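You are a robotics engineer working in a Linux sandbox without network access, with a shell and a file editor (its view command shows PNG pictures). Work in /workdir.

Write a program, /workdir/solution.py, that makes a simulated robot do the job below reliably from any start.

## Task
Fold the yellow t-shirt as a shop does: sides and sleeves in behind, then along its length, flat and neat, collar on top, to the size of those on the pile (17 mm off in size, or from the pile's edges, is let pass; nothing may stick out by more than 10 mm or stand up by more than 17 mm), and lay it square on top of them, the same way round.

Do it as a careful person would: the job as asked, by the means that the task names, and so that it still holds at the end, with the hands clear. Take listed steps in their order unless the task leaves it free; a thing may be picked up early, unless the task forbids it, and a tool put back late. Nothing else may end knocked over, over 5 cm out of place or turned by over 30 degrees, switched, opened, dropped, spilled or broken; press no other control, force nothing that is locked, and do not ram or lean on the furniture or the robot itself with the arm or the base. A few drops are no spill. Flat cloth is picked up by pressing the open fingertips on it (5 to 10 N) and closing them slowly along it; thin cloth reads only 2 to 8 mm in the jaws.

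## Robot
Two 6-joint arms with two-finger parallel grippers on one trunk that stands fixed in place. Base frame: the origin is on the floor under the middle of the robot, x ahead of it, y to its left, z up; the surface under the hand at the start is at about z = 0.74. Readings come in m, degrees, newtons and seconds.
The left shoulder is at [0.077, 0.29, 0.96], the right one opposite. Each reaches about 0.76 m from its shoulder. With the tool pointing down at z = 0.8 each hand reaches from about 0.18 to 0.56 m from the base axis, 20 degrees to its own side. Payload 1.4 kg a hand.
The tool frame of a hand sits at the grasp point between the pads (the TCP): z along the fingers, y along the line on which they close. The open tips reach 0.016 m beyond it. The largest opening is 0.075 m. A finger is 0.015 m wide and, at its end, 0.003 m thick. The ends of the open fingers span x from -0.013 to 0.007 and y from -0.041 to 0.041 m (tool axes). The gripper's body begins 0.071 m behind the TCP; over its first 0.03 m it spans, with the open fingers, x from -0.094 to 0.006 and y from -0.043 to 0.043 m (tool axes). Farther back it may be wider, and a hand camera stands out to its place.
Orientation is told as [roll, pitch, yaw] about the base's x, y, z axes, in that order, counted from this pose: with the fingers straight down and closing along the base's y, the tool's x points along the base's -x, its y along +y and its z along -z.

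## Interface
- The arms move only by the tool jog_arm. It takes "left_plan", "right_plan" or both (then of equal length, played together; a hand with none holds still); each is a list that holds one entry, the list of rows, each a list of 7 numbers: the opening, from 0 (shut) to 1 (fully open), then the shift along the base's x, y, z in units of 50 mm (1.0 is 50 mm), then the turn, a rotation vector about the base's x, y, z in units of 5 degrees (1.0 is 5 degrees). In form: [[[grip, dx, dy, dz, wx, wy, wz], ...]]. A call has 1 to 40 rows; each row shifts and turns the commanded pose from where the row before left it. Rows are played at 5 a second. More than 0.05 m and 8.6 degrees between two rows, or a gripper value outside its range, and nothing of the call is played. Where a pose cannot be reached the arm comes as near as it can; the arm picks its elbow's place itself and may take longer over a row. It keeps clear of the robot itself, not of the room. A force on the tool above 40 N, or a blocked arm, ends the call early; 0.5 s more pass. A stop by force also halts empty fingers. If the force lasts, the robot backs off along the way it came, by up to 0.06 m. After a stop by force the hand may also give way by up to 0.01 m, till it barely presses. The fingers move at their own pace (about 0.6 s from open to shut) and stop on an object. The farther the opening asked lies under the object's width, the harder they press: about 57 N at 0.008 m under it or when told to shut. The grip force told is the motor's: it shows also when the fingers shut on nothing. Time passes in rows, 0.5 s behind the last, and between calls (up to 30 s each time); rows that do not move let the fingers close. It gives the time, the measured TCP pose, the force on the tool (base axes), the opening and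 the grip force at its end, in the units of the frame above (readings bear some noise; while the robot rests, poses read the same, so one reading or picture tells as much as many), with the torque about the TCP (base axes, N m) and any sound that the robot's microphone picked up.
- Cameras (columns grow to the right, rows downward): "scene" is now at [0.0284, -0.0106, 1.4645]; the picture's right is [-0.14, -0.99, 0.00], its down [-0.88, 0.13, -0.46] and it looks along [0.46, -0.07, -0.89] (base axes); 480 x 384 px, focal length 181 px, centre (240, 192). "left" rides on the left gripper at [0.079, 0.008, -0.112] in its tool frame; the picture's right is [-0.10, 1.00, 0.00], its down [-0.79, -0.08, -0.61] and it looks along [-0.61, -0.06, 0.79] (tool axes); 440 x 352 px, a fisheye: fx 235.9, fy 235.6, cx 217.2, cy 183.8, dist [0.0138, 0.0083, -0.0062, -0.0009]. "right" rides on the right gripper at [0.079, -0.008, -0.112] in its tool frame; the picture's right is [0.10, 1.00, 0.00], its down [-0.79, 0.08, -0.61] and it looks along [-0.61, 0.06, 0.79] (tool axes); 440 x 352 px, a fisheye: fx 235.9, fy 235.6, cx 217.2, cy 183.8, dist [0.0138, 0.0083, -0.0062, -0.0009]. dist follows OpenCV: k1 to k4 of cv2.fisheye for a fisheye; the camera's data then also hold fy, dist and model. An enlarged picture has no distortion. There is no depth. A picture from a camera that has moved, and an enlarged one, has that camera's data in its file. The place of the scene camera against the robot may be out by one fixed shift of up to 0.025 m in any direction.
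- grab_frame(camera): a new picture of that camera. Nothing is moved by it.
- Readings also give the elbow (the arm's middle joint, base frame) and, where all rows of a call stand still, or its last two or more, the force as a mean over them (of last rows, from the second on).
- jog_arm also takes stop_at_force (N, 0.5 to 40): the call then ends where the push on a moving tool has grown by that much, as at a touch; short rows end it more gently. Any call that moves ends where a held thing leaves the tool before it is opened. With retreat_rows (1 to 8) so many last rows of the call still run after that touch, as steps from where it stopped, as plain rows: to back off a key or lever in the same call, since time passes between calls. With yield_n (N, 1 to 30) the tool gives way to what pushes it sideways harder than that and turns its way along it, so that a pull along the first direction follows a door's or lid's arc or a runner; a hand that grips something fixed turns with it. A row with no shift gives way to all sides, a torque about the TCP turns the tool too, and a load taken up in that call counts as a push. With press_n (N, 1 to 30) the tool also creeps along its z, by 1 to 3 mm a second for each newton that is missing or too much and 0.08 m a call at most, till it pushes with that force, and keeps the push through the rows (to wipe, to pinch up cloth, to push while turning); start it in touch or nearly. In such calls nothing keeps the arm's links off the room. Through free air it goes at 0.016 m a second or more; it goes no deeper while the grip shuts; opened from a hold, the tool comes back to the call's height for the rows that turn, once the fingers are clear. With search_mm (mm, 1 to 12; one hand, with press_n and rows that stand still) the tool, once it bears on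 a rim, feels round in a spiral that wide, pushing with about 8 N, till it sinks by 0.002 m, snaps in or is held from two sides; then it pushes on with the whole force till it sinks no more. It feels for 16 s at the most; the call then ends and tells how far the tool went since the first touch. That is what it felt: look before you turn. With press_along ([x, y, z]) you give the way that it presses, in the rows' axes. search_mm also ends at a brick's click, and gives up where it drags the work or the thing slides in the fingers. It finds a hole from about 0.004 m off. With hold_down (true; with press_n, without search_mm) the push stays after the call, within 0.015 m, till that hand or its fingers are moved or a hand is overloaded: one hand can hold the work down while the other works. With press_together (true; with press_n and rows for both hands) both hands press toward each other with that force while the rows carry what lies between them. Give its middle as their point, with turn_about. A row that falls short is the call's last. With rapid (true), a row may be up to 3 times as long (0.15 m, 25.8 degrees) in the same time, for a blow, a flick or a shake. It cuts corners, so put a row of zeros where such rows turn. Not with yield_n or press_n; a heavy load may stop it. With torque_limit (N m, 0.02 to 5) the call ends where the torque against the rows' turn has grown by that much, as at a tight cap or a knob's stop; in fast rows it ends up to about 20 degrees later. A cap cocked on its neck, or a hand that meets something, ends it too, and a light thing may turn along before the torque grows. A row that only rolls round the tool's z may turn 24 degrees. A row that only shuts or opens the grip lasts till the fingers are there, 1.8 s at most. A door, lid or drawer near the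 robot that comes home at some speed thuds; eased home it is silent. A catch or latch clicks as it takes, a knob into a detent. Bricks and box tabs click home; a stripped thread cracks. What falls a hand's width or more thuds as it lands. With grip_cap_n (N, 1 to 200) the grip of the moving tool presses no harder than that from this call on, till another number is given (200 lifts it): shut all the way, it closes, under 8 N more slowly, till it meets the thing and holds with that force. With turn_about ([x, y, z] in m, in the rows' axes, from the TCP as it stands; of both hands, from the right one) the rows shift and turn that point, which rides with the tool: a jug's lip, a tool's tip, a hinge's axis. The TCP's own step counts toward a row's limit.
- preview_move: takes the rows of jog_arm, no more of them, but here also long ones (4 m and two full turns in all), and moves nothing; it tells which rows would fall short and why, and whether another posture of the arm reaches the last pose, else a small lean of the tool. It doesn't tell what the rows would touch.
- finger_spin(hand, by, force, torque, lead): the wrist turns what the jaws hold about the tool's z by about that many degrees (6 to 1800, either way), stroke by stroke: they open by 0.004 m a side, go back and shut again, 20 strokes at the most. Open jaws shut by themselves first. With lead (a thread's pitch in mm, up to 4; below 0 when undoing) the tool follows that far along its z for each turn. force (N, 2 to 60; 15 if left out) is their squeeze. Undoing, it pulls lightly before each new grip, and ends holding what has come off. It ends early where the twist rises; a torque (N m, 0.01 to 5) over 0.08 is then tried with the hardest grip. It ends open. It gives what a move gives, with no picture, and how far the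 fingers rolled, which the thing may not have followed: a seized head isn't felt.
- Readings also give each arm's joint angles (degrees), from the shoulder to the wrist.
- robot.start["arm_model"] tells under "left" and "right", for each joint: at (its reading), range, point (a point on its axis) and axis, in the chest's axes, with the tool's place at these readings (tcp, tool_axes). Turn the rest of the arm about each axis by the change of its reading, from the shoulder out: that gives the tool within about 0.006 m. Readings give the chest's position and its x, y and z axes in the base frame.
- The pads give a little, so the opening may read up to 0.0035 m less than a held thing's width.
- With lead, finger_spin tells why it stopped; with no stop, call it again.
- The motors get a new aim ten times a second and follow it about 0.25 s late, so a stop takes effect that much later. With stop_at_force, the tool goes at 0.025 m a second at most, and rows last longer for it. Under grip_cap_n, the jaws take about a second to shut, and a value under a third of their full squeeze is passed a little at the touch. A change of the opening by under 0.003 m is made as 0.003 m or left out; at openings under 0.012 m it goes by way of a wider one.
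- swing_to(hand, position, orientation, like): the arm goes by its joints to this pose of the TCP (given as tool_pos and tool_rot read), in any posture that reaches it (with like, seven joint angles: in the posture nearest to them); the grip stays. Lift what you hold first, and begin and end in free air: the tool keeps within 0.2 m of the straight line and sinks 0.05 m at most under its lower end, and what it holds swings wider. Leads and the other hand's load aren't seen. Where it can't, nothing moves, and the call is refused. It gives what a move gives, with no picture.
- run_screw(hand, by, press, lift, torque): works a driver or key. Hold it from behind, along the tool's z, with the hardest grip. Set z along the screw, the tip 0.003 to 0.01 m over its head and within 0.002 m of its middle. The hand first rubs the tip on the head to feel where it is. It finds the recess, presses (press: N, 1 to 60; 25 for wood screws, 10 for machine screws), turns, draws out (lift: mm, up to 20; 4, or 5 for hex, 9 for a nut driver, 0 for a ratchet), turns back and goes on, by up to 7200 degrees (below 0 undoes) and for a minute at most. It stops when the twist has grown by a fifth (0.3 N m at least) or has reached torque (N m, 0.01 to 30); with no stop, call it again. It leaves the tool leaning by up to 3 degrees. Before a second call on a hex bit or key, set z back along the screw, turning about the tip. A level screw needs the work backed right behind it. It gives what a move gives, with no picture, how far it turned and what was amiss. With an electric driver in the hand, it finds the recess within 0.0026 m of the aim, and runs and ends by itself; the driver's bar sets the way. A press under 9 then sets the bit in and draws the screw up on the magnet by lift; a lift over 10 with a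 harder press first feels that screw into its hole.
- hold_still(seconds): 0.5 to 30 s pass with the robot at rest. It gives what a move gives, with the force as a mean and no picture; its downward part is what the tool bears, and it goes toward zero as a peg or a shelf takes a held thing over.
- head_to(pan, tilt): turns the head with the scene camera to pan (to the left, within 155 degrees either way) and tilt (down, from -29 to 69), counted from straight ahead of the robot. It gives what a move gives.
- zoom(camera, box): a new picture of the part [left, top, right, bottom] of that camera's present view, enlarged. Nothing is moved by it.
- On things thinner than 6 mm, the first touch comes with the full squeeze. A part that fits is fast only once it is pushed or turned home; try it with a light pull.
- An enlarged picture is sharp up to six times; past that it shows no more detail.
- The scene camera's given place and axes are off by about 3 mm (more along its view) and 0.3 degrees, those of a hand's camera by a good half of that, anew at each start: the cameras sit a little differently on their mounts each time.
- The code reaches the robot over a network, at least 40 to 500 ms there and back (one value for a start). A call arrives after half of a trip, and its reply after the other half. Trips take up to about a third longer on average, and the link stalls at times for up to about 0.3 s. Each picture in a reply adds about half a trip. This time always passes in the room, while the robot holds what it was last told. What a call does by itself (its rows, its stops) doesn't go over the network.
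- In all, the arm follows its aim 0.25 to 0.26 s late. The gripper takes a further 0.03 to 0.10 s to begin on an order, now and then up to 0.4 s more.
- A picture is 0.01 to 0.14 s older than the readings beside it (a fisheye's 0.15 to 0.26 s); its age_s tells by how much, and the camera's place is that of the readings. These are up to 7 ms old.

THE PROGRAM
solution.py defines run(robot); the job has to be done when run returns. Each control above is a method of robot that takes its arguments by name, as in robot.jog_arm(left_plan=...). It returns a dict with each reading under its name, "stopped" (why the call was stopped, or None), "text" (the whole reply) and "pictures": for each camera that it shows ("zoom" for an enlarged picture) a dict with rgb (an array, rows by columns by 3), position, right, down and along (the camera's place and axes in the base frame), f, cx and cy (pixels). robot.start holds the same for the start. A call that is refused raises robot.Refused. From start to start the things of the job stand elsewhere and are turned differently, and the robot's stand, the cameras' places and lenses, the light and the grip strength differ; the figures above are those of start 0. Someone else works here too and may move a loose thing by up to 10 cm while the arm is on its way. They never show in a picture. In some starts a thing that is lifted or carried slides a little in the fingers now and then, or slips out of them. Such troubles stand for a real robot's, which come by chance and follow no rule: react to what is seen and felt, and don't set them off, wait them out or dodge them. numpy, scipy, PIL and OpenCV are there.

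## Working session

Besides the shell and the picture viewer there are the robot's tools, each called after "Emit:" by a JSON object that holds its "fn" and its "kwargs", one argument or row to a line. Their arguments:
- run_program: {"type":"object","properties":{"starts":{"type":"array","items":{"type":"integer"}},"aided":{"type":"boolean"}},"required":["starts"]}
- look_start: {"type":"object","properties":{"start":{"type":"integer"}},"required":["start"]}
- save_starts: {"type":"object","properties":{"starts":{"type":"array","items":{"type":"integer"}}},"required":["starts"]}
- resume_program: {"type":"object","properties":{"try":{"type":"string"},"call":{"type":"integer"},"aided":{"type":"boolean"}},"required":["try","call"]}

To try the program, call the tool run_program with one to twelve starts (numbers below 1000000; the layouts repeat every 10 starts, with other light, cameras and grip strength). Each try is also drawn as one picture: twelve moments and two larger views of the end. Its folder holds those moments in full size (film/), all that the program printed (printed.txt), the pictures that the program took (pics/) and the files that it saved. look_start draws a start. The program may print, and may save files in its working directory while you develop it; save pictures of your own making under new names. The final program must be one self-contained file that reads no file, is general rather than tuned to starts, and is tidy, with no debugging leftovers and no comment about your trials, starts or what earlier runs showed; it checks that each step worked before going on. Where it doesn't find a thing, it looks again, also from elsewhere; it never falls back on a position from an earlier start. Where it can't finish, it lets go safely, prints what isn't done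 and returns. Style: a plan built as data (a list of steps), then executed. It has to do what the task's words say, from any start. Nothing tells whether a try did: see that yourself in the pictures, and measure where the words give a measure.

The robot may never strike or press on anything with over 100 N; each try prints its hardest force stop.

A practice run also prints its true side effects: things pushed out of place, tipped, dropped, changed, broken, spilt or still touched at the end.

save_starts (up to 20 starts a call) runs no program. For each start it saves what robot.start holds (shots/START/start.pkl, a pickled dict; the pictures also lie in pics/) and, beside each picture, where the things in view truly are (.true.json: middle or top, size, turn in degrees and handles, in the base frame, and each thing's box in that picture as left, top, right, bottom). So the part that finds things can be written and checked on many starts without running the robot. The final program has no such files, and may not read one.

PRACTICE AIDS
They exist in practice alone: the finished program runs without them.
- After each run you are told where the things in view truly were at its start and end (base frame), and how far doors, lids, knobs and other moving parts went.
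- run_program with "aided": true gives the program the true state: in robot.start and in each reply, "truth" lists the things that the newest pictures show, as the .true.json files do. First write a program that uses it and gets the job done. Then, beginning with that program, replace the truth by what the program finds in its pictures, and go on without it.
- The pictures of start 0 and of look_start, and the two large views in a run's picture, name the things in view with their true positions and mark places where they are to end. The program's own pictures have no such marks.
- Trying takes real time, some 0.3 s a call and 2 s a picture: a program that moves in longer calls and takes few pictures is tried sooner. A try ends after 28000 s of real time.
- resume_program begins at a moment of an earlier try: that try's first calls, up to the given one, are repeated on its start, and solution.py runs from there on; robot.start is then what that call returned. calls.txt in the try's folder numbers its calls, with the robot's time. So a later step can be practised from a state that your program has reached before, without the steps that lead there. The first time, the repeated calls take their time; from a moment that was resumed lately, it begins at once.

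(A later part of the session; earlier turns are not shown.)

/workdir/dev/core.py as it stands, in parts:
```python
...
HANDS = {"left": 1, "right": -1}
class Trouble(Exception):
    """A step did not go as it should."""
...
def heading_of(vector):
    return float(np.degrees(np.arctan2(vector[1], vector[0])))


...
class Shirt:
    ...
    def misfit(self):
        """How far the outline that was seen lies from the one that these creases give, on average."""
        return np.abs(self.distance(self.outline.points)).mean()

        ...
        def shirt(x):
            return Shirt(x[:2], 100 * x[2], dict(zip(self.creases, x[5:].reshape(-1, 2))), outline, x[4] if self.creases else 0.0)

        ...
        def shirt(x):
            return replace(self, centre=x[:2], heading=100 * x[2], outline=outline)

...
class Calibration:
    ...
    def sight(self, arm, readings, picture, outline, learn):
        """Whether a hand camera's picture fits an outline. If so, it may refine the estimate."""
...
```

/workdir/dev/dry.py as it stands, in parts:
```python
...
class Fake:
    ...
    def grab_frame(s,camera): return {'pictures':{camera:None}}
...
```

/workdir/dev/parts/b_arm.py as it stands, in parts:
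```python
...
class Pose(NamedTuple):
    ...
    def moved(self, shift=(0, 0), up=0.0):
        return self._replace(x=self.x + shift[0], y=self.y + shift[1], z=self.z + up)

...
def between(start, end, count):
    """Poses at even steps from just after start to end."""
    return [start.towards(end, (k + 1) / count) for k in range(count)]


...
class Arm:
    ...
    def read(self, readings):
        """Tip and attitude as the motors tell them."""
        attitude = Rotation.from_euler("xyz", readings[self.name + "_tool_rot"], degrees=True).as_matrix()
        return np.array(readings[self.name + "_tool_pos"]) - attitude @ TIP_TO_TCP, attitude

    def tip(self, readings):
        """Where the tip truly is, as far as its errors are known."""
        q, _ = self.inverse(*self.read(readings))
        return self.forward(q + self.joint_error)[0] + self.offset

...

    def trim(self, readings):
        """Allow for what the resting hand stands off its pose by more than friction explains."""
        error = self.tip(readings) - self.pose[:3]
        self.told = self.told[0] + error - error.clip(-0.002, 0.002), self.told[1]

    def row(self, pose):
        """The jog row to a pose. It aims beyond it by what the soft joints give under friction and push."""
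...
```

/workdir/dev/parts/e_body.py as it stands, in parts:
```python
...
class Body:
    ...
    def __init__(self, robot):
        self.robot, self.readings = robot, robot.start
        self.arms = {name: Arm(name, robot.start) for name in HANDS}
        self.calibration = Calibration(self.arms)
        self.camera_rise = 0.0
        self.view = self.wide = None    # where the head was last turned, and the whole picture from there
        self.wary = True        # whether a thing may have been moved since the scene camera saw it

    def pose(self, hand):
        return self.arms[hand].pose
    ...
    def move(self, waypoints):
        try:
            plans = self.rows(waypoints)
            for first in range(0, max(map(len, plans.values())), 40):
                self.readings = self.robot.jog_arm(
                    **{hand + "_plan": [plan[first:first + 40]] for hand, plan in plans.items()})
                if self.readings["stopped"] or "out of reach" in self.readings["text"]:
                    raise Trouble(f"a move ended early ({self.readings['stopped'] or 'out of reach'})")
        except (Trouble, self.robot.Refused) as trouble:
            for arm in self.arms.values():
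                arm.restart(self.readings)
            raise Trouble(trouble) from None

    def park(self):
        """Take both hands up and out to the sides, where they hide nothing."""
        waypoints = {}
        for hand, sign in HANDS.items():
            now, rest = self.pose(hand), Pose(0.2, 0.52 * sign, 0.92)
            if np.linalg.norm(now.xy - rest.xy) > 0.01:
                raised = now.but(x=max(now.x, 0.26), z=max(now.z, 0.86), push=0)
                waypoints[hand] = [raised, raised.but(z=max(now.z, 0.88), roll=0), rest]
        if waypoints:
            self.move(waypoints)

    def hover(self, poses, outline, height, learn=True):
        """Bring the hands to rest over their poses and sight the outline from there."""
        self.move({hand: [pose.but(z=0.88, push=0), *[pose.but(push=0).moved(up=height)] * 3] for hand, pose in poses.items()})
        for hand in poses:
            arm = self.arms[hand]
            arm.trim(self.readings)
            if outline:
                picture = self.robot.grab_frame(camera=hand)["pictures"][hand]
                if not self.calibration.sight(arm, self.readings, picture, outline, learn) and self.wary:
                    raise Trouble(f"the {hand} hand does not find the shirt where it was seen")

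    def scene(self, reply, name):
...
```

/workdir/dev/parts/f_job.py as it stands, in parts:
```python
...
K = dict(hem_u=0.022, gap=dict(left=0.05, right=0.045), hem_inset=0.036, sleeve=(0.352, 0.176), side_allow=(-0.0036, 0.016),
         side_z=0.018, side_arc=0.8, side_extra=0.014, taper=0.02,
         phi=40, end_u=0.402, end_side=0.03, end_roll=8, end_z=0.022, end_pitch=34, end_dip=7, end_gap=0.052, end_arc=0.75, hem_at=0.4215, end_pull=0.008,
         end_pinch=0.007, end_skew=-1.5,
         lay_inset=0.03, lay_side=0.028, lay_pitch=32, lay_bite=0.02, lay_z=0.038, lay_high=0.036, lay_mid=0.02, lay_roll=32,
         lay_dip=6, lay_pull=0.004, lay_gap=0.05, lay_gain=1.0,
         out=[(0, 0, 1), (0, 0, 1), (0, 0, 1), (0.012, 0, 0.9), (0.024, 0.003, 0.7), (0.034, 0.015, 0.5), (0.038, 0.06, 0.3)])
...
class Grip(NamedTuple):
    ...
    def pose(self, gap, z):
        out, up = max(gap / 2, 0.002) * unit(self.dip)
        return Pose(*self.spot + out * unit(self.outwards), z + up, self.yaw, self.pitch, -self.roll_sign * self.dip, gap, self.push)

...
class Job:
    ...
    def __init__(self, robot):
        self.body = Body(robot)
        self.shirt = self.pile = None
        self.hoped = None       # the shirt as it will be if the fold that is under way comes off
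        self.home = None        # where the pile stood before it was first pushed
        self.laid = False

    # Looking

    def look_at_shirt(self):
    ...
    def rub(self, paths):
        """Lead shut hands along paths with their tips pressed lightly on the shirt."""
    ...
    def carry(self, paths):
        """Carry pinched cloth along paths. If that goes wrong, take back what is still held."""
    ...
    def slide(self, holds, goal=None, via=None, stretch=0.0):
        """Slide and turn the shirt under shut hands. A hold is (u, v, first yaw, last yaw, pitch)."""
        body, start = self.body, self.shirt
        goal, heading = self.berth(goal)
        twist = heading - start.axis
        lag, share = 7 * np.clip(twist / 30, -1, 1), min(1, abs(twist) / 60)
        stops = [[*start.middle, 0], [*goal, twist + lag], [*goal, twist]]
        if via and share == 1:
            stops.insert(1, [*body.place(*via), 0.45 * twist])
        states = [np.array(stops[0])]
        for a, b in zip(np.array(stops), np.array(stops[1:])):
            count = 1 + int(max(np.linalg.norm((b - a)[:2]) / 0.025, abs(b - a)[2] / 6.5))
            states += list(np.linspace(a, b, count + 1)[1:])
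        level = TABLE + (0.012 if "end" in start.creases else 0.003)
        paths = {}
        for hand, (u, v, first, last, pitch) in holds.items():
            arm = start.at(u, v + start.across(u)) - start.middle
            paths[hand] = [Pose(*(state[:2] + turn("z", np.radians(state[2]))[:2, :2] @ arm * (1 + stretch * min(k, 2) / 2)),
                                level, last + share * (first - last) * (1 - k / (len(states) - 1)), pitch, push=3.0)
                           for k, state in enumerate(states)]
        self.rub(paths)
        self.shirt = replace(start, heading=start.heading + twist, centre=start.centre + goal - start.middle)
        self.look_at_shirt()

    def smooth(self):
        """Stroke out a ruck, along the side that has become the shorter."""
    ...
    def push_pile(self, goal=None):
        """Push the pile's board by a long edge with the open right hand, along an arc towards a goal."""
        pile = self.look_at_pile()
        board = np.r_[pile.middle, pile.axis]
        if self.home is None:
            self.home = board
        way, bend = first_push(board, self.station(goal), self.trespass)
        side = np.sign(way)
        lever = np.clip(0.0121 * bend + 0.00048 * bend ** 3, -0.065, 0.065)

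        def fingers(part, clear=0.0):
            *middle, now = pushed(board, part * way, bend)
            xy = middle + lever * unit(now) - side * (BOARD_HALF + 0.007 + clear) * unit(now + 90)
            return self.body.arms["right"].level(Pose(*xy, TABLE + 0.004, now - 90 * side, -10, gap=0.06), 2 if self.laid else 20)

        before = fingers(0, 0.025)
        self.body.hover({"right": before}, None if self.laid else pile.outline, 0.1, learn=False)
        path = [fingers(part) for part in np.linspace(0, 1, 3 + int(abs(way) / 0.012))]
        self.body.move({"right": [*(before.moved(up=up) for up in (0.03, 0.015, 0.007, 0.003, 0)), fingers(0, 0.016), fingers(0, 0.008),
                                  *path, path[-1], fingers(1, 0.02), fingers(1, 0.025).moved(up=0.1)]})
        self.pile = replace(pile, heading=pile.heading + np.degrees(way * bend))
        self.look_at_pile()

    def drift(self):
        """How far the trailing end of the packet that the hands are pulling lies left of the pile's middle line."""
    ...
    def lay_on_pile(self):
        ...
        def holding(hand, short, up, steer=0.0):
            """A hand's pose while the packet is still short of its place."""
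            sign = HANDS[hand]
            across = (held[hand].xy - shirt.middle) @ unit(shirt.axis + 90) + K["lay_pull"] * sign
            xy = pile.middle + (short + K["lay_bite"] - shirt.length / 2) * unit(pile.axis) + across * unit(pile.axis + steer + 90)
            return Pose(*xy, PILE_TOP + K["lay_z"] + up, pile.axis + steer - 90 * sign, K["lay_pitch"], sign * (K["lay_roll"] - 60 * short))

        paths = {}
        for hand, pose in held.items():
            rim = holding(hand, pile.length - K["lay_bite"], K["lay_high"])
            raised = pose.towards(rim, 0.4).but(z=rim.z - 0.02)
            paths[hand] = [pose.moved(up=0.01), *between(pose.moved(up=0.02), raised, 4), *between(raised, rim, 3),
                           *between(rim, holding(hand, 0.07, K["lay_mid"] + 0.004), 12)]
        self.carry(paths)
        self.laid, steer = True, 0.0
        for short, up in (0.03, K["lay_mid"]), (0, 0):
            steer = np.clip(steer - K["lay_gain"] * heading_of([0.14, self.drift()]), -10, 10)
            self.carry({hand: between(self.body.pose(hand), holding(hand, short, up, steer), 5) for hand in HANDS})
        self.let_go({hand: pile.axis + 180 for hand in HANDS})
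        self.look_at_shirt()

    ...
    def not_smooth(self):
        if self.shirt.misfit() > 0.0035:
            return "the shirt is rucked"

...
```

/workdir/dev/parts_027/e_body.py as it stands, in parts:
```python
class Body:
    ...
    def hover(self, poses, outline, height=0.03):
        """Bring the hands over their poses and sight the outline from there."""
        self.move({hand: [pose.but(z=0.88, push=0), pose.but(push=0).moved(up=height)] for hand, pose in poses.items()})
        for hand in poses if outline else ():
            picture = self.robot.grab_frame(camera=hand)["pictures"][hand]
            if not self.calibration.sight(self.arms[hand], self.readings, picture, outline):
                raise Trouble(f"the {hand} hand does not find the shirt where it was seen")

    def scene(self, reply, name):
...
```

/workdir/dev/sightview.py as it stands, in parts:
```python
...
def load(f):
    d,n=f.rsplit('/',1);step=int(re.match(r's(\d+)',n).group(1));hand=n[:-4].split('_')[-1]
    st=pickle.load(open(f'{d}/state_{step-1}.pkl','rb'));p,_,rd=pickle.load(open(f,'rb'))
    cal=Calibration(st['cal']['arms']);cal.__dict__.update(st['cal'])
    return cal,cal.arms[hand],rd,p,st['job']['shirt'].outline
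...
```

```bash
cd /workdir && ls runs | tail -14; ls runs/035_start1063 | head -120; grep -n "PRINT\|STOP\|drift\|TRUE" runs/035_start10{60,68,76}/log.txt | cut -c1-260
```

```text
034_start1050
034_start1051
035_start1060
035_start1061
035_start1062
035_start1063
035_start1064
035_start1065
035_start1066
035_start1067
035_start1068
035_start1069
035_start1073
035_start1076
calls.txt
core_used.py
film
film.png
log.txt
pics
printed.txt
s0_004_zoom.pkl
s0_004_zoom.png
s0_006_zoom.pkl
s0_006_zoom.png
s0_008_zoom.pkl
s0_008_zoom.png
s11_105_zoom.pkl
s11_105_zoom.png
s11_107_zoom.pkl
s11_107_zoom.png
s11_109_left.pkl
s11_109_left.png
s11_110_right.pkl
s11_110_right.png
s11_113_zoom.pkl
s11_113_zoom.png
s11_115_zoom.pkl
s11_115_zoom.png
s11_123_zoom.pkl
s11_123_zoom.png
s11l_117_left.pkl
s11l_117_left.png
s11l_118_right.pkl
s11l_118_right.png
s11l_119_zoom.pkl
s11l_119_zoom.png
s11z_125_left.pkl
s11z_125_left.png
s11z_126_right.pkl
s11z_126_right.png
s12_129_zoom.pkl
s12_129_zoom.png
s12_134_zoom.pkl
s12_134_zoom.png
s12_136_zoom.pkl
s12_136_zoom.png
s12_141_zoom.pkl
s12_141_zoom.png
s1_010_left.pkl
s1_010_left.png
s1_011_right.pkl
s1_011_right.png
s1_015_zoom.pkl
s1_015_zoom.png
s1_017_left.pkl
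s1_017_left.png
s1_018_right.pkl
s1_018_right.png
s1_022_zoom.pkl
s1_022_zoom.png
s2_024_left.pkl
s2_024_left.png
s2_025_right.pkl
s2_025_right.png
s2_029_zoom.pkl
s2_029_zoom.png
s2_031_left.pkl
s2_031_left.png
s2_032_right.pkl
s2_032_right.png
s2_036_zoom.pkl
s2_036_zoom.png
s3_038_right.pkl
s3_038_right.png
s3_039_left.pkl
s3_039_left.png
s3_041_zoom.pkl
s3_041_zoom.png
s3_046_zoom.pkl
s3_046_zoom.png
s4_048_left.pkl
s4_048_left.png
s4_049_right.pkl
s4_049_right.png
s4_053_zoom.pkl
s4_053_zoom.png
s5_055_right.pkl
s5_055_right.png
s5_056_left.pkl
s5_056_left.png
s5_058_zoom.pkl
s5_058_zoom.png
s5_063_zoom.pkl
s5_063_zoom.png
s6_065_left.pkl
s6_065_left.png
s6_066_right.pkl
s6_066_right.png
s6_070_zoom.pkl
s6_070_zoom.png
s7_072_left.pkl
s7_072_left.png
s7_073_right.pkl
s7_073_right.png
s7_075_zoom.pkl
s7_075_zoom.png
s7_080_zoom.pkl
s7_080_zoom.png
s8_082_left.pkl
s8_082_left.png
s8_083_right.pkl
s8_083_right.png
s8_087_zoom.pkl
s8_087_zoom.png
s9_089_zoom.pkl
s9_089_zoom.png
s9_091_right.pkl
s9_091_right.png
s9_095_zoom.pkl
s9_095_zoom.png
s9_097_zoom.pkl
s9_097_zoom.png
s9_099_right.pkl
runs/035_start1060/log.txt:58:PRINT While trying to turn the collar towards the robot: the left hand does not find the shirt where it was seen.
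runs/035_start1060/log.txt:111:   92 TRUE green=[393. -64.] h=11 blue=[13, 10] yellow=[287, 11] box=[[196, 100], [196, -72], [382, -81], [386, 102]] hem=[[384, 35], [386, 3]] neck=[396, 4] top=0.777
runs/035_start1060/log.txt:113:   94 TRUE green=[393. -64.] h=11 blue=[13, 10] yellow=[287, 11] box=[[196, 100], [196, -72], [382, -81], [386, 102]] hem=[[384, 35], [386, 3]] neck=[396, 4] top=0.777
runs/035_start1060/log.txt:123:  100 TRUE green=[384. -65.] h=10 blue=[20, 10] yellow=[61, -7] box=[[-18, 84], [-22, -83], [142, -103], [156, 78]] hem=[[146, 12], [151, -25]] neck=[149, -19] top=0.866
runs/035_start1060/log.txt:124:  100 drift 0.0
runs/035_start1060/log.txt:127:  102 TRUE green=[384. -65.] h=10 blue=[20, 10] yellow=[21, -7] box=[[-58, 83], [-62, -85], [106, -107], [128, 81]] hem=[[122, 12], [119, -25]] neck=[122, -20] top=0.861
runs/035_start1060/log.txt:128:  102 drift -14.7
runs/035_start1060/log.txt:131:  106 TRUE green=[384. -65.] h=10 blue=[20, 10] yellow=[-4, -1] box=[[-96, 84], [-83, -85], [104, -79], [99, 94]] hem=[[96, 25], [97, -13]] neck=[99, -7] top=0.841
runs/035_start1060/log.txt:134:  110 TRUE green=[384. -65.] h=10 blue=[20, 10] yellow=[-5, -2] box=[[-98, 82], [-99, -86], [87, -98], [99, 94]] hem=[[96, 24], [97, -14]] neck=[99, -7] top=0.828
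runs/035_start1068/log.txt:110:   91 TRUE green=[388. -67.] h=9 blue=[13, 9] yellow=[293, 16] box=[[210, 106], [192, -66], [387, -82], [400, 98]] hem=[[379, 36], [376, 5]] neck=[400, 19] top=0.779
runs/035_start1068/log.txt:112:   93 TRUE green=[388. -67.] h=9 blue=[13, 9] yellow=[293, 16] box=[[210, 106], [192, -66], [387, -82], [400, 98]] hem=[[379, 36], [376, 5]] neck=[400, 19] top=0.779
runs/035_start1068/log.txt:125:PRINT While trying to pull the shirt onto the pile: the left hand caught no cloth.
runs/035_start1068/log.txt:128:  106 TRUE green=[388. -67.] h=9 blue=[13, 9] yellow=[311, 15] box=[[232, 106], [206, -65], [399, -88], [423, 92]] hem=[[399, 32], [394, -1]] neck=[418, 12] top=0.779
runs/035_start1068/log.txt:130:  108 TRUE green=[388. -67.] h=9 blue=[13, 9] yellow=[311, 15] box=[[232, 106], [206, -65], [399, -88], [423, 92]] hem=[[399, 32], [394, -1]] neck=[418, 12] top=0.779
runs/035_start1068/log.txt:132:  110 TRUE green=[388. -67.] h=9 blue=[13, 9] yellow=[311, 15] box=[[232, 106], [206, -65], [399, -88], [423, 92]] hem=[[399, 32], [394, -1]] neck=[418, 12] top=0.779
runs/035_start1068/log.txt:134:  112 TRUE green=[388. -67.] h=9 blue=[13, 9] yellow=[311, 15] box=[[232, 106], [206, -65], [399, -88], [423, 92]] hem=[[399, 32], [394, -1]] neck=[418, 12] top=0.779
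runs/035_start1068/log.txt:144:  118 TRUE green=[384. -68.] h=9 blue=[17, 10] yellow=[56, -8] box=[[-23, 74], [-25, -91], [142, -102], [156, 75]] hem=[[135, 21], [132, -14]] neck=[135, -3] top=0.858
runs/035_start1068/log.txt:145:  118 drift 0.0
runs/035_start1068/log.txt:148:  120 TRUE green=[384. -68.] h=9 blue=[17, 10] yellow=[17, -8] box=[[-64, 75], [-64, -91], [110, -105], [120, 78]] hem=[[103, 21], [100, -14]] neck=[119, -4] top=0.853
runs/035_start1068/log.txt:149:  120 drift -11.0
runs/035_start1068/log.txt:152:  124 TRUE green=[384. -68.] h=9 blue=[17, 10] yellow=[-8, -3] box=[[-96, 74], [-86, -94], [93, -97], [92, 89]] hem=[[78, 31], [78, -4]] neck=[100, 6] top=0.833
runs/035_start1068/log.txt:155:  128 TRUE green=[384. -68.] h=9 blue=[17, 10] yellow=[-9, -4] box=[[-112, 62], [-103, -95], [90, -99], [92, 88]] hem=[[78, 30], [78, -5]] neck=[99, 4] top=0.823
runs/035_start1076/log.txt:103:   84 TRUE green=[375. -62.] h=11 blue=[13, 9] yellow=[302, 7] box=[[204, 95], [205, -79], [404, -79], [391, 108]] hem=[[394, 26], [392, -10]] neck=[411, 6] top=0.774
runs/035_start1076/log.txt:105:   86 TRUE green=[375. -62.] h=11 blue=[13, 9] yellow=[302, 7] box=[[204, 95], [205, -79], [404, -79], [391, 108]] hem=[[394, 26], [392, -10]] neck=[411, 6] top=0.774
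runs/035_start1076/log.txt:115:   92 TRUE green=[375. -62.] h=11 blue=[13, 9] yellow=[59, -6] box=[[-21, 87], [-32, -80], [136, -101], [150, 85]] hem=[[138, 5], [145, -29]] neck=[146, -15] top=0.856
runs/035_start1076/log.txt:116:   92 drift 0.0
runs/035_start1076/log.txt:119:   94 TRUE green=[375. -62.] h=11 blue=[13, 9] yellow=[20, -7] box=[[-61, 85], [-72, -81], [111, -101], [112, 89]] hem=[[114, 4], [112, -32]] neck=[123, -17] top=0.853
runs/035_start1076/log.txt:120:   94 drift -13.4
runs/035_start1076/log.txt:123:   98 TRUE green=[375. -62.] h=11 blue=[13, 9] yellow=[-6, -2] box=[[-99, 87], [-94, -82], [94, -92], [81, 99]] hem=[[89, 15], [89, -21]] neck=[101, -5] top=0.833
runs/035_start1076/log.txt:126:  102 TRUE green=[375. -62.] h=11 blue=[13, 9] yellow=[-8, -3] box=[[-105, 87], [-106, -86], [94, -92], [81, 99]] hem=[[88, 16], [89, -21]] neck=[100, -5] top=0.824
runs/035_start1076/log.txt:139:  117 push_pile  t=232 w=1278 r p=[ 600 -270  844] o=[89  2  0] err=[-173.1  185.2  -95.6] F=[ 0.6 -0.5  0. ] op=59.8 gf=0 STOP=stopped in row 11 (right hand): the force on the tool passed its limit at 40 N (the readings are from
runs/035_start1076/log.txt:141:PRINT While trying to push the pile back into its place: a move ended early (stopped in row 11 (right hand): the force on the tool passed its limit at 40 N (the readings are from after the stop); the commanded pose is now the mea
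```

```bash
cd /workdir && cat dev/mont.py dev/fitview.py dev/overlap.py
```

```text
import sys,glob,cv2,numpy as np,os
args=sys.argv[1:]
cols=3;sc=1.0
fs=[]
for a in args:
    if a.startswith('c='): cols=int(a[2:])
    elif a.startswith('s='): sc=float(a[2:])
    else: fs+=sorted(glob.glob(a))
ims=[]
for f in fs:
    im=cv2.imread(f)
    im=cv2.resize(im,None,fx=sc,fy=sc,interpolation=cv2.INTER_AREA if sc<1 else cv2.INTER_CUBIC)
    t=f.split('/');lab=(t[-2].split('start')[-1]+' ' if len(t)>1 else '')+t[-1][:-4]
    cv2.putText(im,lab,(4,14),0,0.5,(0,0,0),3);cv2.putText(im,lab,(4,14),0,0.5,(255,255,255),1)
    ims.append(im)
h=max(i.shape[0] for i in ims);w=max(i.shape[1] for i in ims)
rows=-(-len(ims)//cols)
M=np.zeros((rows*h,cols*w,3),np.uint8)
for k,im in enumerate(ims):
    M[k//cols*h:k//cols*h+im.shape[0],k%cols*w:k%cols*w+im.shape[1]]=im
cv2.imwrite('/workdir/dev/m.png',M)
print(len(ims),M.shape)
# fitview.py run_dir:state ... : ortho of the last outline with the fitted model
import sys,glob,pickle;sys.path.insert(0,'/workdir/dev')
from core import *
o=dict(c=3,s=1.0,w=.6,h=.6,k=0,m=1);ims=[]
for a in sys.argv[1:]:
    if a[1]=='=': o[a[0]]=float(a[2:]);continue
    for f in sorted(glob.glob(a)):
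        st=pickle.load(open(f,'rb'));S=st['job']['pile' if o['k'] else 'shirt'];O=S.outline
        c=(O.points.min(0)+O.points.max(0))/2;r=.001/o['s']
        X,Y=np.meshgrid(np.arange(c[0]+o['h']/2,c[0]-o['h']/2,-r),np.arange(c[1]+o['w']/2,c[1]-o['w']/2,-r),indexing='ij')
        im=cv2.remap(O.rgb,((X-O.low[0])/O.cell).astype('f4'),((Y-O.low[1])/O.cell).astype('f4'),cv2.INTER_CUBIC)[...,::-1].copy()
        if o['m']:
            d=S.distance(np.c_[X[::2,::2].ravel(),Y[::2,::2].ravel()]).reshape(X[::2,::2].shape)
            im[::2,::2][np.abs(d)<r]=(0,0,255)
        t=f.split('/');lab=t[-2].split('start')[-1]+' '+t[-1][:-4]
        cv2.putText(im,lab,(4,16),0,0.55,(0,0,0),3);cv2.putText(im,lab,(4,16),0,0.55,(255,255,255),1);ims.append(im)
cols=int(o['c']);h=max(i.shape[0] for i in ims);w=max(i.shape[1] for i in ims)
M=np.zeros((-(-len(ims)//cols)*h,cols*w,3),np.uint8)
for k,im in enumerate(ims): M[k//cols*h:k//cols*h+im.shape[0],k%cols*w:k%cols*w+im.shape[1]]=im
cv2.imwrite('/workdir/dev/m.png',M);print(M.shape)
import re,glob,pickle,numpy as np,sys
sys.path.insert(0,'/workdir/dev')
from core import *
np.set_printoptions(precision=1,suppress=True,linewidth=200)
R=[]
def Y(f): return [t for t in pickle.load(open(f,'rb'))[1] if 'yellow' in t['name']][0]
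num=lambda f:int(f.split('_')[-2])
for d in sorted(sum((glob.glob(a) for a in sys.argv[1:]),[])):
    if not glob.glob(d+'/state_7.pkl'): continue
    S0=pickle.load(open(d+'/state_0.pkl','rb'))['job']['shirt'];t0=Y(sorted(glob.glob(d+'/s0*zoom.pkl'),key=num)[1])
    org=S0.at(.2172,0)-(np.mean(t0['own_corners'][:2],0)[:2]+t0['neck'][:2])/2
    S=pickle.load(open(d+'/state_6.pkl','rb'))['job']['shirt'];Z=sorted(glob.glob(d+'/s7_*zoom.pkl'),key=num)
    a=unit(S.axis-180);c=unit(S.axis-90)
    def edge(f,lev,sg):
        p=pickle.load(open(f,'rb'))[0];O=Outline(p,yellow,(.15,-.25),(.8,.25),lev,.001);al=O.points@a;ac=(O.points-S.middle)@c
        k=(abs(ac)<.06)&(sg*al>(sg*al).max()-.03);return np.median(al[k])
    hem=edge(Z[-2],.745,1);fold=edge(Z[-1],.755,-1);t1,t2=Y(Z[-2]),Y(Z[-1])
    hc=[(np.mean(t['own_corners'][:2],0)[:2]+org)@a-hem for t in(t1,t2)]
    neck=(t2['neck'][:2]+org)@a-hem;neck0=(t1['neck'][:2]+org)@a-hem
    t=open(d+'/log.txt').read();sec=t[t.index('## 7'):t.index('== state 7')]
    G=np.mean([np.array(x.split(),float)[:2] for x in re.findall(r'fold_lengt .* p=\[([^\]]*)\]',sec)][-2:],0)/1e3@a-hem
    P=np.mean([np.array(x.split(),float)[:2] for x in re.findall(r'pinch .* p=\[([^\]]*)\]',sec)][-2:],0)+np.mean([np.array(x.split(),float)[:2] for x in re.findall(r'pinch .* err=\[([^\]]*)\]',sec)][-2:],0)
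    r=np.array([hem-fold,neck,*hc,neck0,G,P/1e3@a-hem])*1e3;R.append(r)
    print(d[-13:-10],d[-4:],'Lbottom %.1f neck-hem %.1f hemcorners %.1f %.1f neck0 %.1f handend %.1f pinch %.1f'%tuple(r),'neck+2L %.1f'%(r[1]+2*r[0]),'neck-hand %.1f'%(r[1]-r[5]))
R=np.array(R);print(R.mean(0),R.std(0),(R[:,1]+2*R[:,0]).std(),(R[:,1]-R[:,5]).std())
```

```bash
cd /workdir && python dev/mont.py c=4 s=0.8 runs/035_start1060/s11_10[02]_zoom.png runs/035_start1068/s11_1{18,20}_zoom.png runs/035_start1076/s11_09[24]_zoom.png runs/035_start1063/s11_11[35]_zoom.png; sed -n 52,66p runs/035_start1060/log.txt | cut -c1-200; sed -n 113,143p runs/035_start1068/log.txt | cut -c1-200;  sed -n 127,160p runs/035_start1076/log.txt | cut -c1-200
```

```text
8 (614, 1536, 3)
== state 5 saved at call 42
TRUTH 5 hemspread=34 neck-hem lateral=-2 along=-426 sides=[181. 425. 165. 421.] top=0.77 
## 6 turn the collar towards the robot
   43 hover      t=94 w=500 l p=[363 245 795] o=[-115   20    0] err=[ 0.  -1.8  2. ] F=[0.4 0.5 2.9] op=0.0 gf=44
   43 hover      t=94 w=500 r p=[ 361 -110  795] o=[0 0 0] err=[-1.7 -4.3  0.3] F=[ 0.8 -0.4  0.4] op=0.0 gf=44
   44 sight l False [0.4 1.9]
PRINT While trying to turn the collar towards the robot: the left hand does not find the shirt where it was seen.
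   45 clear_hand t=96 w=505 l p=[367 245 797] o=[-115   20    0] err=[-0.8 -1.5  2. ] F=[-3.4  0.4 -0.3] op=18.0 gf=0
   45 clear_hand t=96 w=505 r p=[ 365 -110  797] o=[0 0 0] err=[-1.8 -3.7  0.9] F=[-5.  -2.1  0.1] op=18.0 gf=0
   48 shirt m=[362.   65.4] h=89.3 ax=89.7 left=[80.9 90.1] right=[94.2 97.6] W=182 L=444 res=0.8 out=1.9 in=-3.5 top 0.77
   50 pile m=[ 488.3 -408.2] h=17.4 ax=17.5 left=[76.3 85.4] right=[88.2 97.1] end=[228.8 227.7] W=179 L=224 res=1.5 out=3.8 in=-9.0 top 0.77
   51 hover      t=109 w=523 l p=[363 245 795] o=[-115   20    0] err=[0.2 0.4 1.5] F=[1.3 0.4 1.2] op=0.0 gf=44
   51 hover      t=109 w=523 r p=[ 361 -110  795] o=[0 0 0] err=[ 1.5  0.4 -0.3] F=[ 1.1 -0.5  1.8] op=0.0 gf=44
   52 sight l True [0.7 2.6] innov [ 0.9 -0.8  4.1  0.1  0.1  0.4] sd [1.3 1.1 1.5 0.8 0.7 0.6]
   53 sight r True [0.8 0.7] innov [-0.5 -0.9  1.6  0.3 -0.2  0.4] sd [1.  1.2 1.9 0.8 0.8 0.4]
   93 shirt m=[682.5   8.5] h=4.2 ax=6.2 left=[58.9 85. ] right=[110.1 105.1] end=[231.3 239.6] W=186 L=217 res=2.4 out=16.4 in=-6.0 top 0.779
   94 hover      t=172 w=974 l p=[576  60 841] o=[-84  32   6] err=[ 6.7 -1.6 10.7] F=[ 4.2 -1.6  2.9] op=50.3 gf=0
   94 hover      t=172 w=974 r p=[589 -66 841] o=[96 32 -6] err=[2.2 1.2 1.5] F=[-8.7 -2.8 -0.1] op=50.0 gf=0
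   95 sight l True [ 0.8 33.2] innov [ 5.3 -7.7  9.1 -1.2 -2.3 -0.2] sd [1.3 1.4 2.  0.6 0.6 0.6]
   96 sight r True [1.  2.2] innov [-2.6 -0.3  0.2 -0.1  0.1  0.8] sd [1.6 1.5 1.8 0.7 0.5 0.5]
   97 pinch      t=176 w=1032 l p=[599  63 744] o=[-84  32   6] err=[-27.5   3.5  16.1] F=[-6.7  3.4 17. ] op=0.0 gf=42
   97 pinch      t=176 w=1032 r p=[612 -63 744] o=[96 32 -6] err=[0.8 1.6 8.7] F=[-8.7 -1.6 10.1] op=7.8 gf=16
   98 pinch      t=177 w=1057 l p=[576  60 772] o=[-84  32   6] err=[ 2.9  2.3 -3.3] F=[ 7.2 -0.7 -2.6] op=58.1 gf=0
   99 pinch      t=181 w=1136 l p=[603  63 744] o=[-84  32   6] err=[-29.9   0.3  16. ] F=[-5.   2.1 18.7] op=0.0 gf=42
  100 pinch      t=183 w=1166 l p=[576  60 772] o=[-84  32   6] err=[-1.7  1.7 -7.4] F=[-4.3  2.1 -1.1] op=66.6 gf=0
  101 pinch      t=187 w=1220 l p=[607  63 744] o=[-84  32   6] err=[-34.1   1.1  15.9] F=[-7.5  3.7 21.3] op=0.0 gf=42
  102 pinch      t=188 w=1244 l p=[576  60 773] o=[-84  32   6] err=[-0.9  3.5 -7.6] F=[-9.5  3.8 -1.2] op=73.4 gf=0
PRINT While trying to pull the shirt onto the pile: the left hand caught no cloth.
  103 clear_hand t=190 w=1262 l p=[580  60 775] o=[-84  32   6] err=[-0.3  0.7 -2.5] F=[-2.7  0.8  1.8] op=73.4 gf=0
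  103 clear_hand t=190 w=1262 r p=[616 -63 746] o=[96 32 -6] err=[ 8.4  7.  11.5] F=[-9.7 -2.9  2.4] op=17.7 gf=0
  106 TRUE green=[388. -67.] h=9 blue=[13, 9] yellow=[311, 15] box=[[232, 106], [206, -65], [399, -88], [423, 92]] hem=[[399, 32], [394, -1]] neck=[418, 12] top=0.779
  106 shirt m=[699.8  10.1] h=1.5 ax=3.3 left=[56.6 87.2] right=[102.7 105.8] end=[231.7 237.2] W=186 L=218 res=2.4 out=18.1 in=-7.2 top 0.779
  108 TRUE green=[388. -67.] h=9 blue=[13, 9] yellow=[311, 15] box=[[232, 106], [206, -65], [399, -88], [423, 92]] hem=[[399, 32], [394, -1]] neck=[418, 12] top=0.779
  108 pile m=[388.  -52.4] h=10.6 ax=9.7 left=[77.3 86.6] right=[72.9 95.9] end=[234.  225.6] W=176 L=222 res=1.3 out=5.7 in=-7.6 top 0.779
  110 TRUE green=[388. -67.] h=9 blue=[13, 9] yellow=[311, 15] box=[[232, 106], [206, -65], [399, -88], [423, 92]] hem=[[399, 32], [394, -1]] neck=[418, 12] top=0.779
  110 pile m=[387.7 -52.5] h=10.6 ax=9.7 left=[76.8 86.3] right=[72.9 96.4] end=[234.5 226.3] W=176 L=222 res=1.4 out=6.3 in=-7.5 top 0.779
  112 TRUE green=[388. -67.] h=9 blue=[13, 9] yellow=[311, 15] box=[[232, 106], [206, -65], [399, -88], [423, 92]] hem=[[399, 32], [394, -1]] neck=[418, 12] top=0.779
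  112 shirt m=[700.    9.9] h=1.3 ax=3.2 left=[54.9 85.2] right=[106.4 107.7] end=[232.2 237.3] W=187 L=217 res=2.4 out=17.3 in=-7.4 top 0.779
  113 hover      t=200 w=1297 l p=[596  66 841] o=[-87  32   6] err=[ 0.2 -0.7  1.5] F=[ 3.8 -1.1  2.3] op=50.0 gf=0
  113 hover      t=200 w=1297 r p=[603 -58 841] o=[93 32 -6] err=[2.5 0.8 0.2] F=[0.6 0.2 2. ] op=50.0 gf=0
  114 sight l True [0.9 7.9] innov [-5.8  2.   2.6 -0.1 -1.  -0.4] sd [1.4 1.5 1.9 0.7 0.5 0.5]
  115 sight r True [0.9 2.5] innov [-3.5  0.   0.3 -0.1  0.2  0.6] sd [1.5 1.5 1.8 0.7 0.5 0.5]
  116 pinch      t=205 w=1340 l p=[619  67 744] o=[-87  32   6] err=[12.3 -9.7 16.3] F=[-1.2 -0.1  9.8] op=6.5 gf=9
  116 pinch      t=205 w=1340 r p=[626 -57 744] o=[93 32 -6] err=[ 3.5  3.4 10. ] F=[1.8 0.6 8.1] op=8.2 gf=18
  117 lay_on_pil t=209 w=1403 l p=[360  -1 847] o=[-80  32  28] err=[-2.7  0.  -7.8] F=[ 4.6 -2.9 -3.9] op=3.7 gf=55
  117 lay_on_pil t=209 w=1403 r p=[ 380 -118  847] o=[100  32 -28] err=[ 1.  -1.3  0.8] F=[ 7.2  1.1 -2.2] op=7.5 gf=13
  102 shirt m=[388.4 -79.5] h=12.7 ax=11.3 left=[ 75.2 100. ] right=[ 57.6 102.6] end=[234.3 229.8] W=188 L=220 res=1.6 out=7.7 in=-5.8 top 0.824
== state 11 saved at call 102
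TRUTH 11 hemspread=37 neck-hem lateral=3 along=12 sides=[187. 173. 201. 191.] top=0.824 green=[375. -62.] h=11 blue=[13, 9] yellow=[-8, -3] box=[[-105, 87], [-106, -86], [94, -92], [81, 99]] hem=[[88,
  103 run        t=201 w=1211 l p=[359  50 860] o=[-78  20   0] err=[ 4.5 -0.3  0.2] F=[-3.9  2.1  0.4] op=69.9 gf=0
  103 run        t=201 w=1211 r p=[ 414 -204  860] o=[102  20   0] err=[-3.8 -3.6 -1.8] F=[-5.7 -2.3 -0.7] op=70.1 gf=0
## 12 push the pile back into its place
  108 pile m=[388.6 -79.5] h=12.5 ax=11.5 left=[ 71.9 100. ] right=[ 59.7 102.7] end=[233.9 230.2] W=188 L=220 res=1.6 out=6.7 in=-5.8 top 0.824
  109 hover      t=211 w=1231 r p=[309  49 844] o=[101 -10   0] err=[-4.1 -1.  -5.3] F=[-2.7 -5.7  0. ] op=60.5 gf=0
  110 push_pile  t=217 w=1253 r p=[ 327 -149  844] o=[130 -10   0] err=[-2.   0.4  2.6] F=[ 1.3 -0.8 -3.8] op=60.5 gf=0
  113 pile m=[ 463.5 -224.5] h=44.9 ax=41.9 left=[97.7 98.9] right=[ 62.1 107.7] end=[233.3 228.8] W=197 L=221 res=1.5 out=4.2 in=-6.3 top 0.824
  115 pile m=[ 463.6 -224.3] h=44.8 ax=41.8 left=[98.3 98.3] right=[ 63.1 108. ] end=[232.6 229. ] W=197 L=221 res=1.5 out=4.1 in=-6.2 top 0.824
  116 hover      t=229 w=1272 r p=[417 -75 844] o=[132 -10   0] err=[ 1.3 -2.5 -1. ] F=[1.6 1.3 1.6] op=59.8 gf=0
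  117 push_pile  t=232 w=1278 r p=[ 600 -270  844] o=[89  2  0] err=[-173.1  185.2  -95.6] F=[ 0.6 -0.5  0. ] op=59.8 gf=0 STOP=stopped in row 11 (right hand): the force on the tool passed its limit a
      ['stopped in row 11 (right hand): the force on the tool passed its limit at 40 N (the readings are from after the stop); the commanded pose is now the measured one']
PRINT While trying to push the pile back into its place: a move ended early (stopped in row 11 (right hand): the force on the tool passed its limit at 40 N (the readings are from after the stop); the 
  118 clear_hand t=233 w=1281 l p=[207 523 921] o=[ 3 -1 -2] err=[-0.4 -0.4 -1.8] F=[-4.1 -6.3 -2.3] op=17.9 gf=0
  118 clear_hand t=233 w=1281 r p=[431 -85 750] o=[133  -7   2] err=[ 0.8 -0.1 -0.9] F=[-4.4 -3.4  1.3] op=59.8 gf=0
  121 shirt m=[ 464.5 -225.7] h=44.6 ax=41.8 left=[97.  99.8] right=[ 62.9 107.1] end=[233.  229.6] W=197 L=221 res=1.5 out=4.4 in=-6.9 top 0.824
  123 pile m=[ 464.7 -225.7] h=44.7 ax=41.6 left=[100.   98.5] right=[ 62.3 107.6] end=[233.3 228.5] W=197 L=221 res=1.5 out=4.1 in=-5.9 top 0.824
  124 hover      t=245 w=1297 r p=[419 -76 844] o=[132 -10   0] err=[ 0.5 -1.1 -2.7] F=[-1.  -0.8  2.2] op=60.0 gf=0
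  125 push_pile  t=253 w=1336 r p=[ 601 -270  844] o=[89  2  0] err=[ 0.3  0.1 -1.8] F=[15.6  2.1  0.2] op=60.0 gf=0
  128 pile m=[ 530.6 -390.8] h=6.4 ax=2.1 left=[111.3  99.9] right=[ 50.6 104. ] end=[237.3 231.4] W=195 L=218 res=2.0 out=9.7 in=-6.0 top 0.824
== state 12 saved at call 128
TRUTH 12 hemspread=36 neck-hem lateral=3 along=12 sides=[187. 174. 200. 191.] top=0.824 green=[ 518. -370.] h=4 blue=[12, 4] yellow=[-7, -3] box=[[-105, 88], [-107, -87], [93, -93], [82, 98]] hem=[[88
```

View /workdir/dev/m.png

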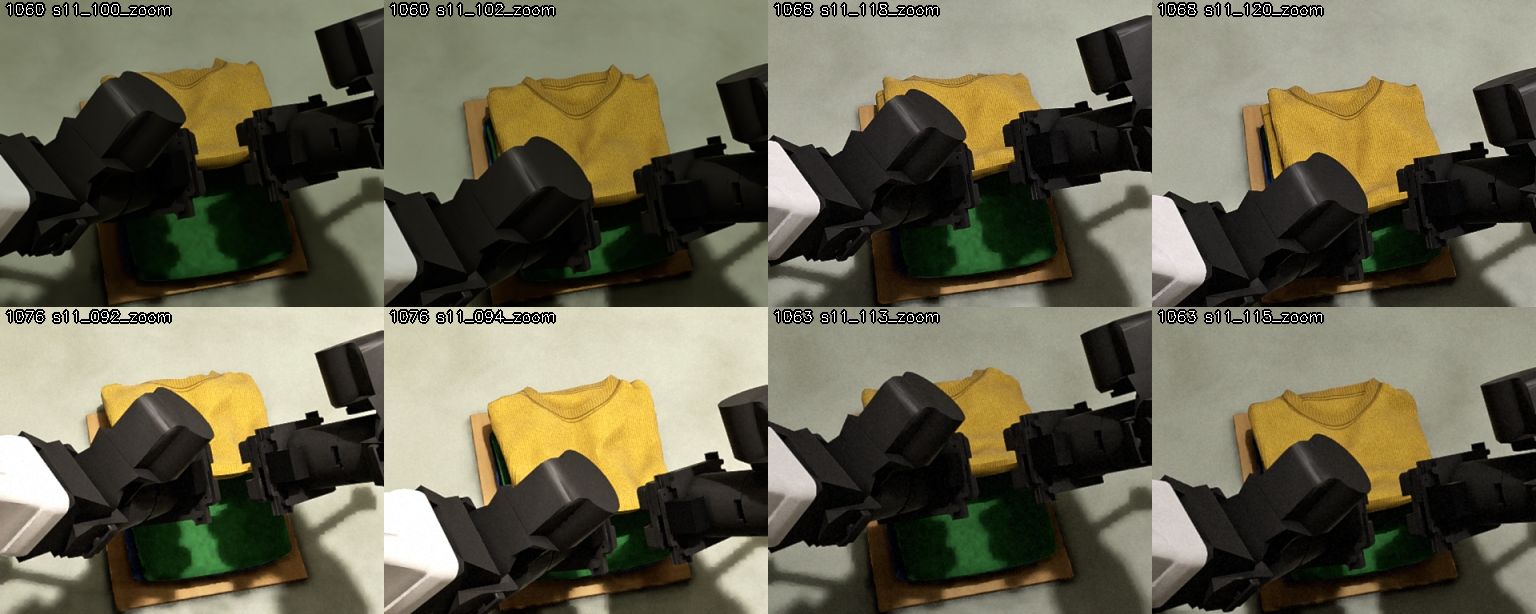

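```bash
cd /workdir && cp -r dev/parts dev/parts_035 && python - <<'EOF'
import re
def sub(f,a,b):
    s=open(f).read();assert s.count(a)==1,(f,a,s.count(a));open(f,'w').write(s.replace(a,b))
B='dev/parts/b_arm.py';E='dev/parts/e_body.py';F='dev/parts/f_job.py'
sub(B,'''    def trim(self, readings):
        """Allow for what the resting hand stands off its pose by more than friction explains."""
        error = self.tip(readings) - self.pose[:3]
        self.told = self.told[0] + error - error.clip(-0.002, 0.002), self.told[1]

''','')
sub(E,'''        for hand in poses:
            arm = self.arms[hand]
            arm.trim(self.readings)
            if outline:
                picture = self.robot.grab_frame(camera=hand)["pictures"][hand]
                if not self.calibration.sight(arm, self.readings, picture, outline, learn) and self.wary:
                    raise Trouble(f"the {hand} hand does not find the shirt where it was seen")
''','''        for hand in poses if outline else ():
            picture = self.robot.grab_frame(camera=hand)["pictures"][hand]
            if not self.calibration.sight(self.arms[hand], self.readings, picture, outline, learn) and self.wary:
                raise Trouble(f"the {hand} hand does not find the shirt where it was seen")
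''')
sub(E,'''        except (Trouble, self.robot.Refused) as trouble:
            for arm''','''        except (Trouble, self.robot.Refused) as trouble:
            self.readings, self.astray = self.robot.hold_still(seconds=0.5), True
            for arm''')
sub(E,'''        if waypoints:
            self.move(waypoints)
''','''        if waypoints:
            self.move(waypoints)
        for hand, arm in self.arms.items() if self.astray else ():
            with suppress(self.robot.Refused):
                self.readings = self.robot.swing_to(
                    hand=hand, position=arm.told[0].tolist(), like=list(self.readings[hand + "_joint angles"]),
                    orientation=Rotation.from_matrix(arm.told[1]).as_euler("xyz", degrees=True).tolist())
        self.astray = False
''')
sub(E,'''        self.wary = True        # whether a thing may have been moved since the scene camera saw it
''','''        self.wary = True        # whether a thing may have been moved since the scene camera saw it
        self.astray = False     # whether a move has ended early, so that the commanded poses are in doubt
''')
sub(F,'side_extra=0.014, taper=0.02','side_extra=0.009, taper=0.014')
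sub(F,'hem_at=0.4215','hem_at=0.4315')
sub(F,'end_skew=-1.5','end_skew=-0.7')
sub(F,'lay_z=0.038, lay_high=0.036, lay_mid=0.02,','lay_z=0.046, lay_high=0.036, lay_mid=0.014,')
sub(F,'''                           *between(rim, holding(hand, 0.07, K["lay_mid"] + 0.004), 12)]
        self.carry(paths)
        self.laid, steer = True, 0.0
        for short, up in (0.03, K["lay_mid"]), (0, 0):
            steer = np.clip(steer - K["lay_gain"] * heading_of([0.14, self.drift()]), -10, 10)
            self.carry({hand: between(self.body.pose(hand), holding(hand, short, up, steer), 5) for hand in HANDS})
''','''                           *between(rim, holding(hand, 0.032, K["lay_mid"], K["lay_steer"]), 16)]
        self.carry(paths)
        self.laid = True
        steer = np.clip(K["lay_steer"] - K["lay_gain"] * heading_of([0.14, self.drift()]), -10, 10)
        self.carry({hand: between(self.body.pose(hand), holding(hand, 0, 0, steer), 5) for hand in HANDS})
''')
sub(F,'lay_gain=1.0,','lay_gain=1.0, lay_steer=2.0,')
sub(F,'''        self.laid = False

''','''        self.strokes = 0
        self.laid = False

''')
sub(F,'''        self.rub(paths)
        self.look_at_shirt()

    def crease''','''        self.rub(paths)
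        self.strokes += 1
        self.look_at_shirt()

    def crease''')
sub(F,'self.shirt.misfit() > 0.0035:','self.shirt.misfit() > 0.0035 + 0.0007 * self.strokes:')
sub(F,'''        path = [fingers(part) for part in np.linspace(0, 1, 3 + int(abs(way) / 0.012))]
        self.body.move({"right": [*(before.moved(up=up) for up in (0.03, 0.015, 0.007, 0.003, 0)), fingers(0, 0.016), fingers(0, 0.008),
''','''        path = [fingers(part ** 1.3) for part in np.linspace(0, 1, 4 + int(abs(way) / 0.011))]
        self.body.move({"right": [*(before.moved(up=up) for up in (0.03, 0.015, 0.007, 0.003, 0)), *between(before, path[0], 5),
''')
EOF
python dev/dry.py 'range(10)' 2>&1 | tail -36; grep -n "joint angles" -r runs/035_start1060/calls.txt | head -2; python - <<'EOF'
import pickle
s=pickle.load(open('/workdir/shots/0/start.pkl','rb'));print([k for k in s]);print(s['left_joint angles'])
EOF
```

```text
0 pushes [(np.float64(0.19), np.float64(-0.2)), (np.float64(0.19), np.float64(-0.2))] end [4. 1. 2.] gap 41 None
0 pushes [(np.float64(-0.19), np.float64(-0.2)), (np.float64(-0.19), np.float64(-0.2))] end [-0.  0.  0.] gap 42 None
1 pushes [(np.float64(0.16), np.float64(-0.4)), (np.float64(0.16), np.float64(-0.2))] end [-8. -1. -3.] gap 53 None
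1 pushes [(np.float64(-0.16), np.float64(-0.3)), (np.float64(-0.16), np.float64(-0.3))] end [ 1.  0. -0.] gap 41 None
2 pushes [(np.float64(0.2), np.float64(-0.3)), (np.float64(0.2), np.float64(-0.4))] end [4. 1. 2.] gap 40 None
2 pushes [(np.float64(-0.2), np.float64(-0.4)), (np.float64(-0.2), np.float64(-0.4))] end [-0.  0.  0.] gap 41 None
3 pushes [(np.float64(0.17), np.float64(3.7)), (np.float64(0.14), np.float64(-1.8))] end [ 0. -0.  0.] gap 25 None
3 pushes [(np.float64(-0.14), np.float64(-1.7)), (np.float64(-0.17), np.float64(3.7))] end [-0.  0.  0.] gap 16 None
4 pushes [(np.float64(0.18), np.float64(3.1)), (np.float64(0.17), np.float64(-1.5))] end [ 0. -0.  0.] gap 31 None
4 pushes [(np.float64(-0.17), np.float64(-1.5)), (np.float64(-0.18), np.float64(3.1))] end [-0.  0.  0.] gap 21 None
5 pushes [(np.float64(0.16), np.float64(0.6)), (np.float64(0.17), np.float64(0.5))] end [5. 1. 2.] gap 40 None
5 pushes [(np.float64(-0.16), np.float64(0.6)), (np.float64(-0.17), np.float64(0.6))] end [-1.  0.  0.] gap 41 None
6 pushes [(np.float64(0.19), np.float64(3.7)), (np.float64(0.18), np.float64(-2.6))] end [ 0. -0.  0.] gap 20 None
6 pushes [(np.float64(-0.18), np.float64(-2.6)), (np.float64(-0.19), np.float64(3.7))] end [-0.  0.  0.] gap 8 None
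7 pushes [(np.float64(0.16), np.float64(3.7)), (np.float64(-0.04), np.float64(-1.7)), (np.float64(0.15), np.float64(3.7)), (np.float64(0.15), np.float64(-3.4))] end [0. 0. 0.] gap 12 None
7 pushes [(np.float64(-0.12), np.float64(-3.7)), (np.float64(-0.14), np.float64(3.7)), (np.float64(-0.14), np.float64(3.7))] end [-5. -3.  5.] gap 0 None
8 pushes [(np.float64(0.19), np.float64(0.3)), (np.float64(0.19), np.float64(0.4))] end [-6. -1. -2.] gap 51 None
8 pushes [(np.float64(-0.19), np.float64(0.3)), (np.float64(-0.19), np.float64(0.3))] end [ 1.  0. -0.] gap 42 None
9 pushes [(np.float64(0.21), np.float64(-0.8)), (np.float64(0.21), np.float64(-0.7))] end [-2. -1. -1.] gap 49 None
9 pushes [(np.float64(-0.21), np.float64(-0.8)), (np.float64(-0.21), np.float64(-0.8))] end [ 0.  0. -0.] gap 37 None
turn the shirt across the table : rplate=27#5 llean=-30#0 rlean=-23#0
smooth the shirt : rpile=35#1 llean=-15#4 rlean=-24#4
fold the near side in : 
draw the shirt nearer : 
fold the far side in : llean=-2#0
turn the collar towards the robot : lJ6=9#0 rtable=30#0 rlean=-39#0
fold the shoulders over to the hem : lplate=26#0 ltable=32#0 rplate=26#0 rpile=12#3 llean=-15#1 rlean=-13#0
make room for the pile : ltable=28#0 rpile=20#1 rtable=16#0 llean=-17#0 rlean=-23#0
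push the pile in front of the shirt : rpile=11#9 rJ4=12#1 rlean=-11#6
line the shirt up with the pile : ltable=27#8 rtable=14#0 llean=-17#8 rlean=-24#0
pull the shirt onto the pile : lplate=19#0 lpile=20#4 rpile=15#5 rtable=33#5 rlean=-8#5
push the pile back into its place : rplate=32#7 rpile=24#5 rJ6=6#9 rJ4=12#3 rlean=-10#7
time 225.8000000000001
['stopped', 'text', 'time_s', 'left_tool_pos', 'left_tool_rot', 'left_ft_force', 'left_wrist_torque', 'left_opening', 'left_grasp_force', 'left_joint angles', 'left_elbow', 'right_tool_pos', 'right_tool_rot', 'right_ft_force', 'right_wrist_torque', 'right_opening', 'right_grasp_force', 'right_joint angles', 'right_elbow', 'chest position', 'chest axes', 'head pan, tilt', 'pictures', 'arm_model']
[29.7, 13.0, 0.0, 89.1, 77.5, 90.6, 29.5]
```

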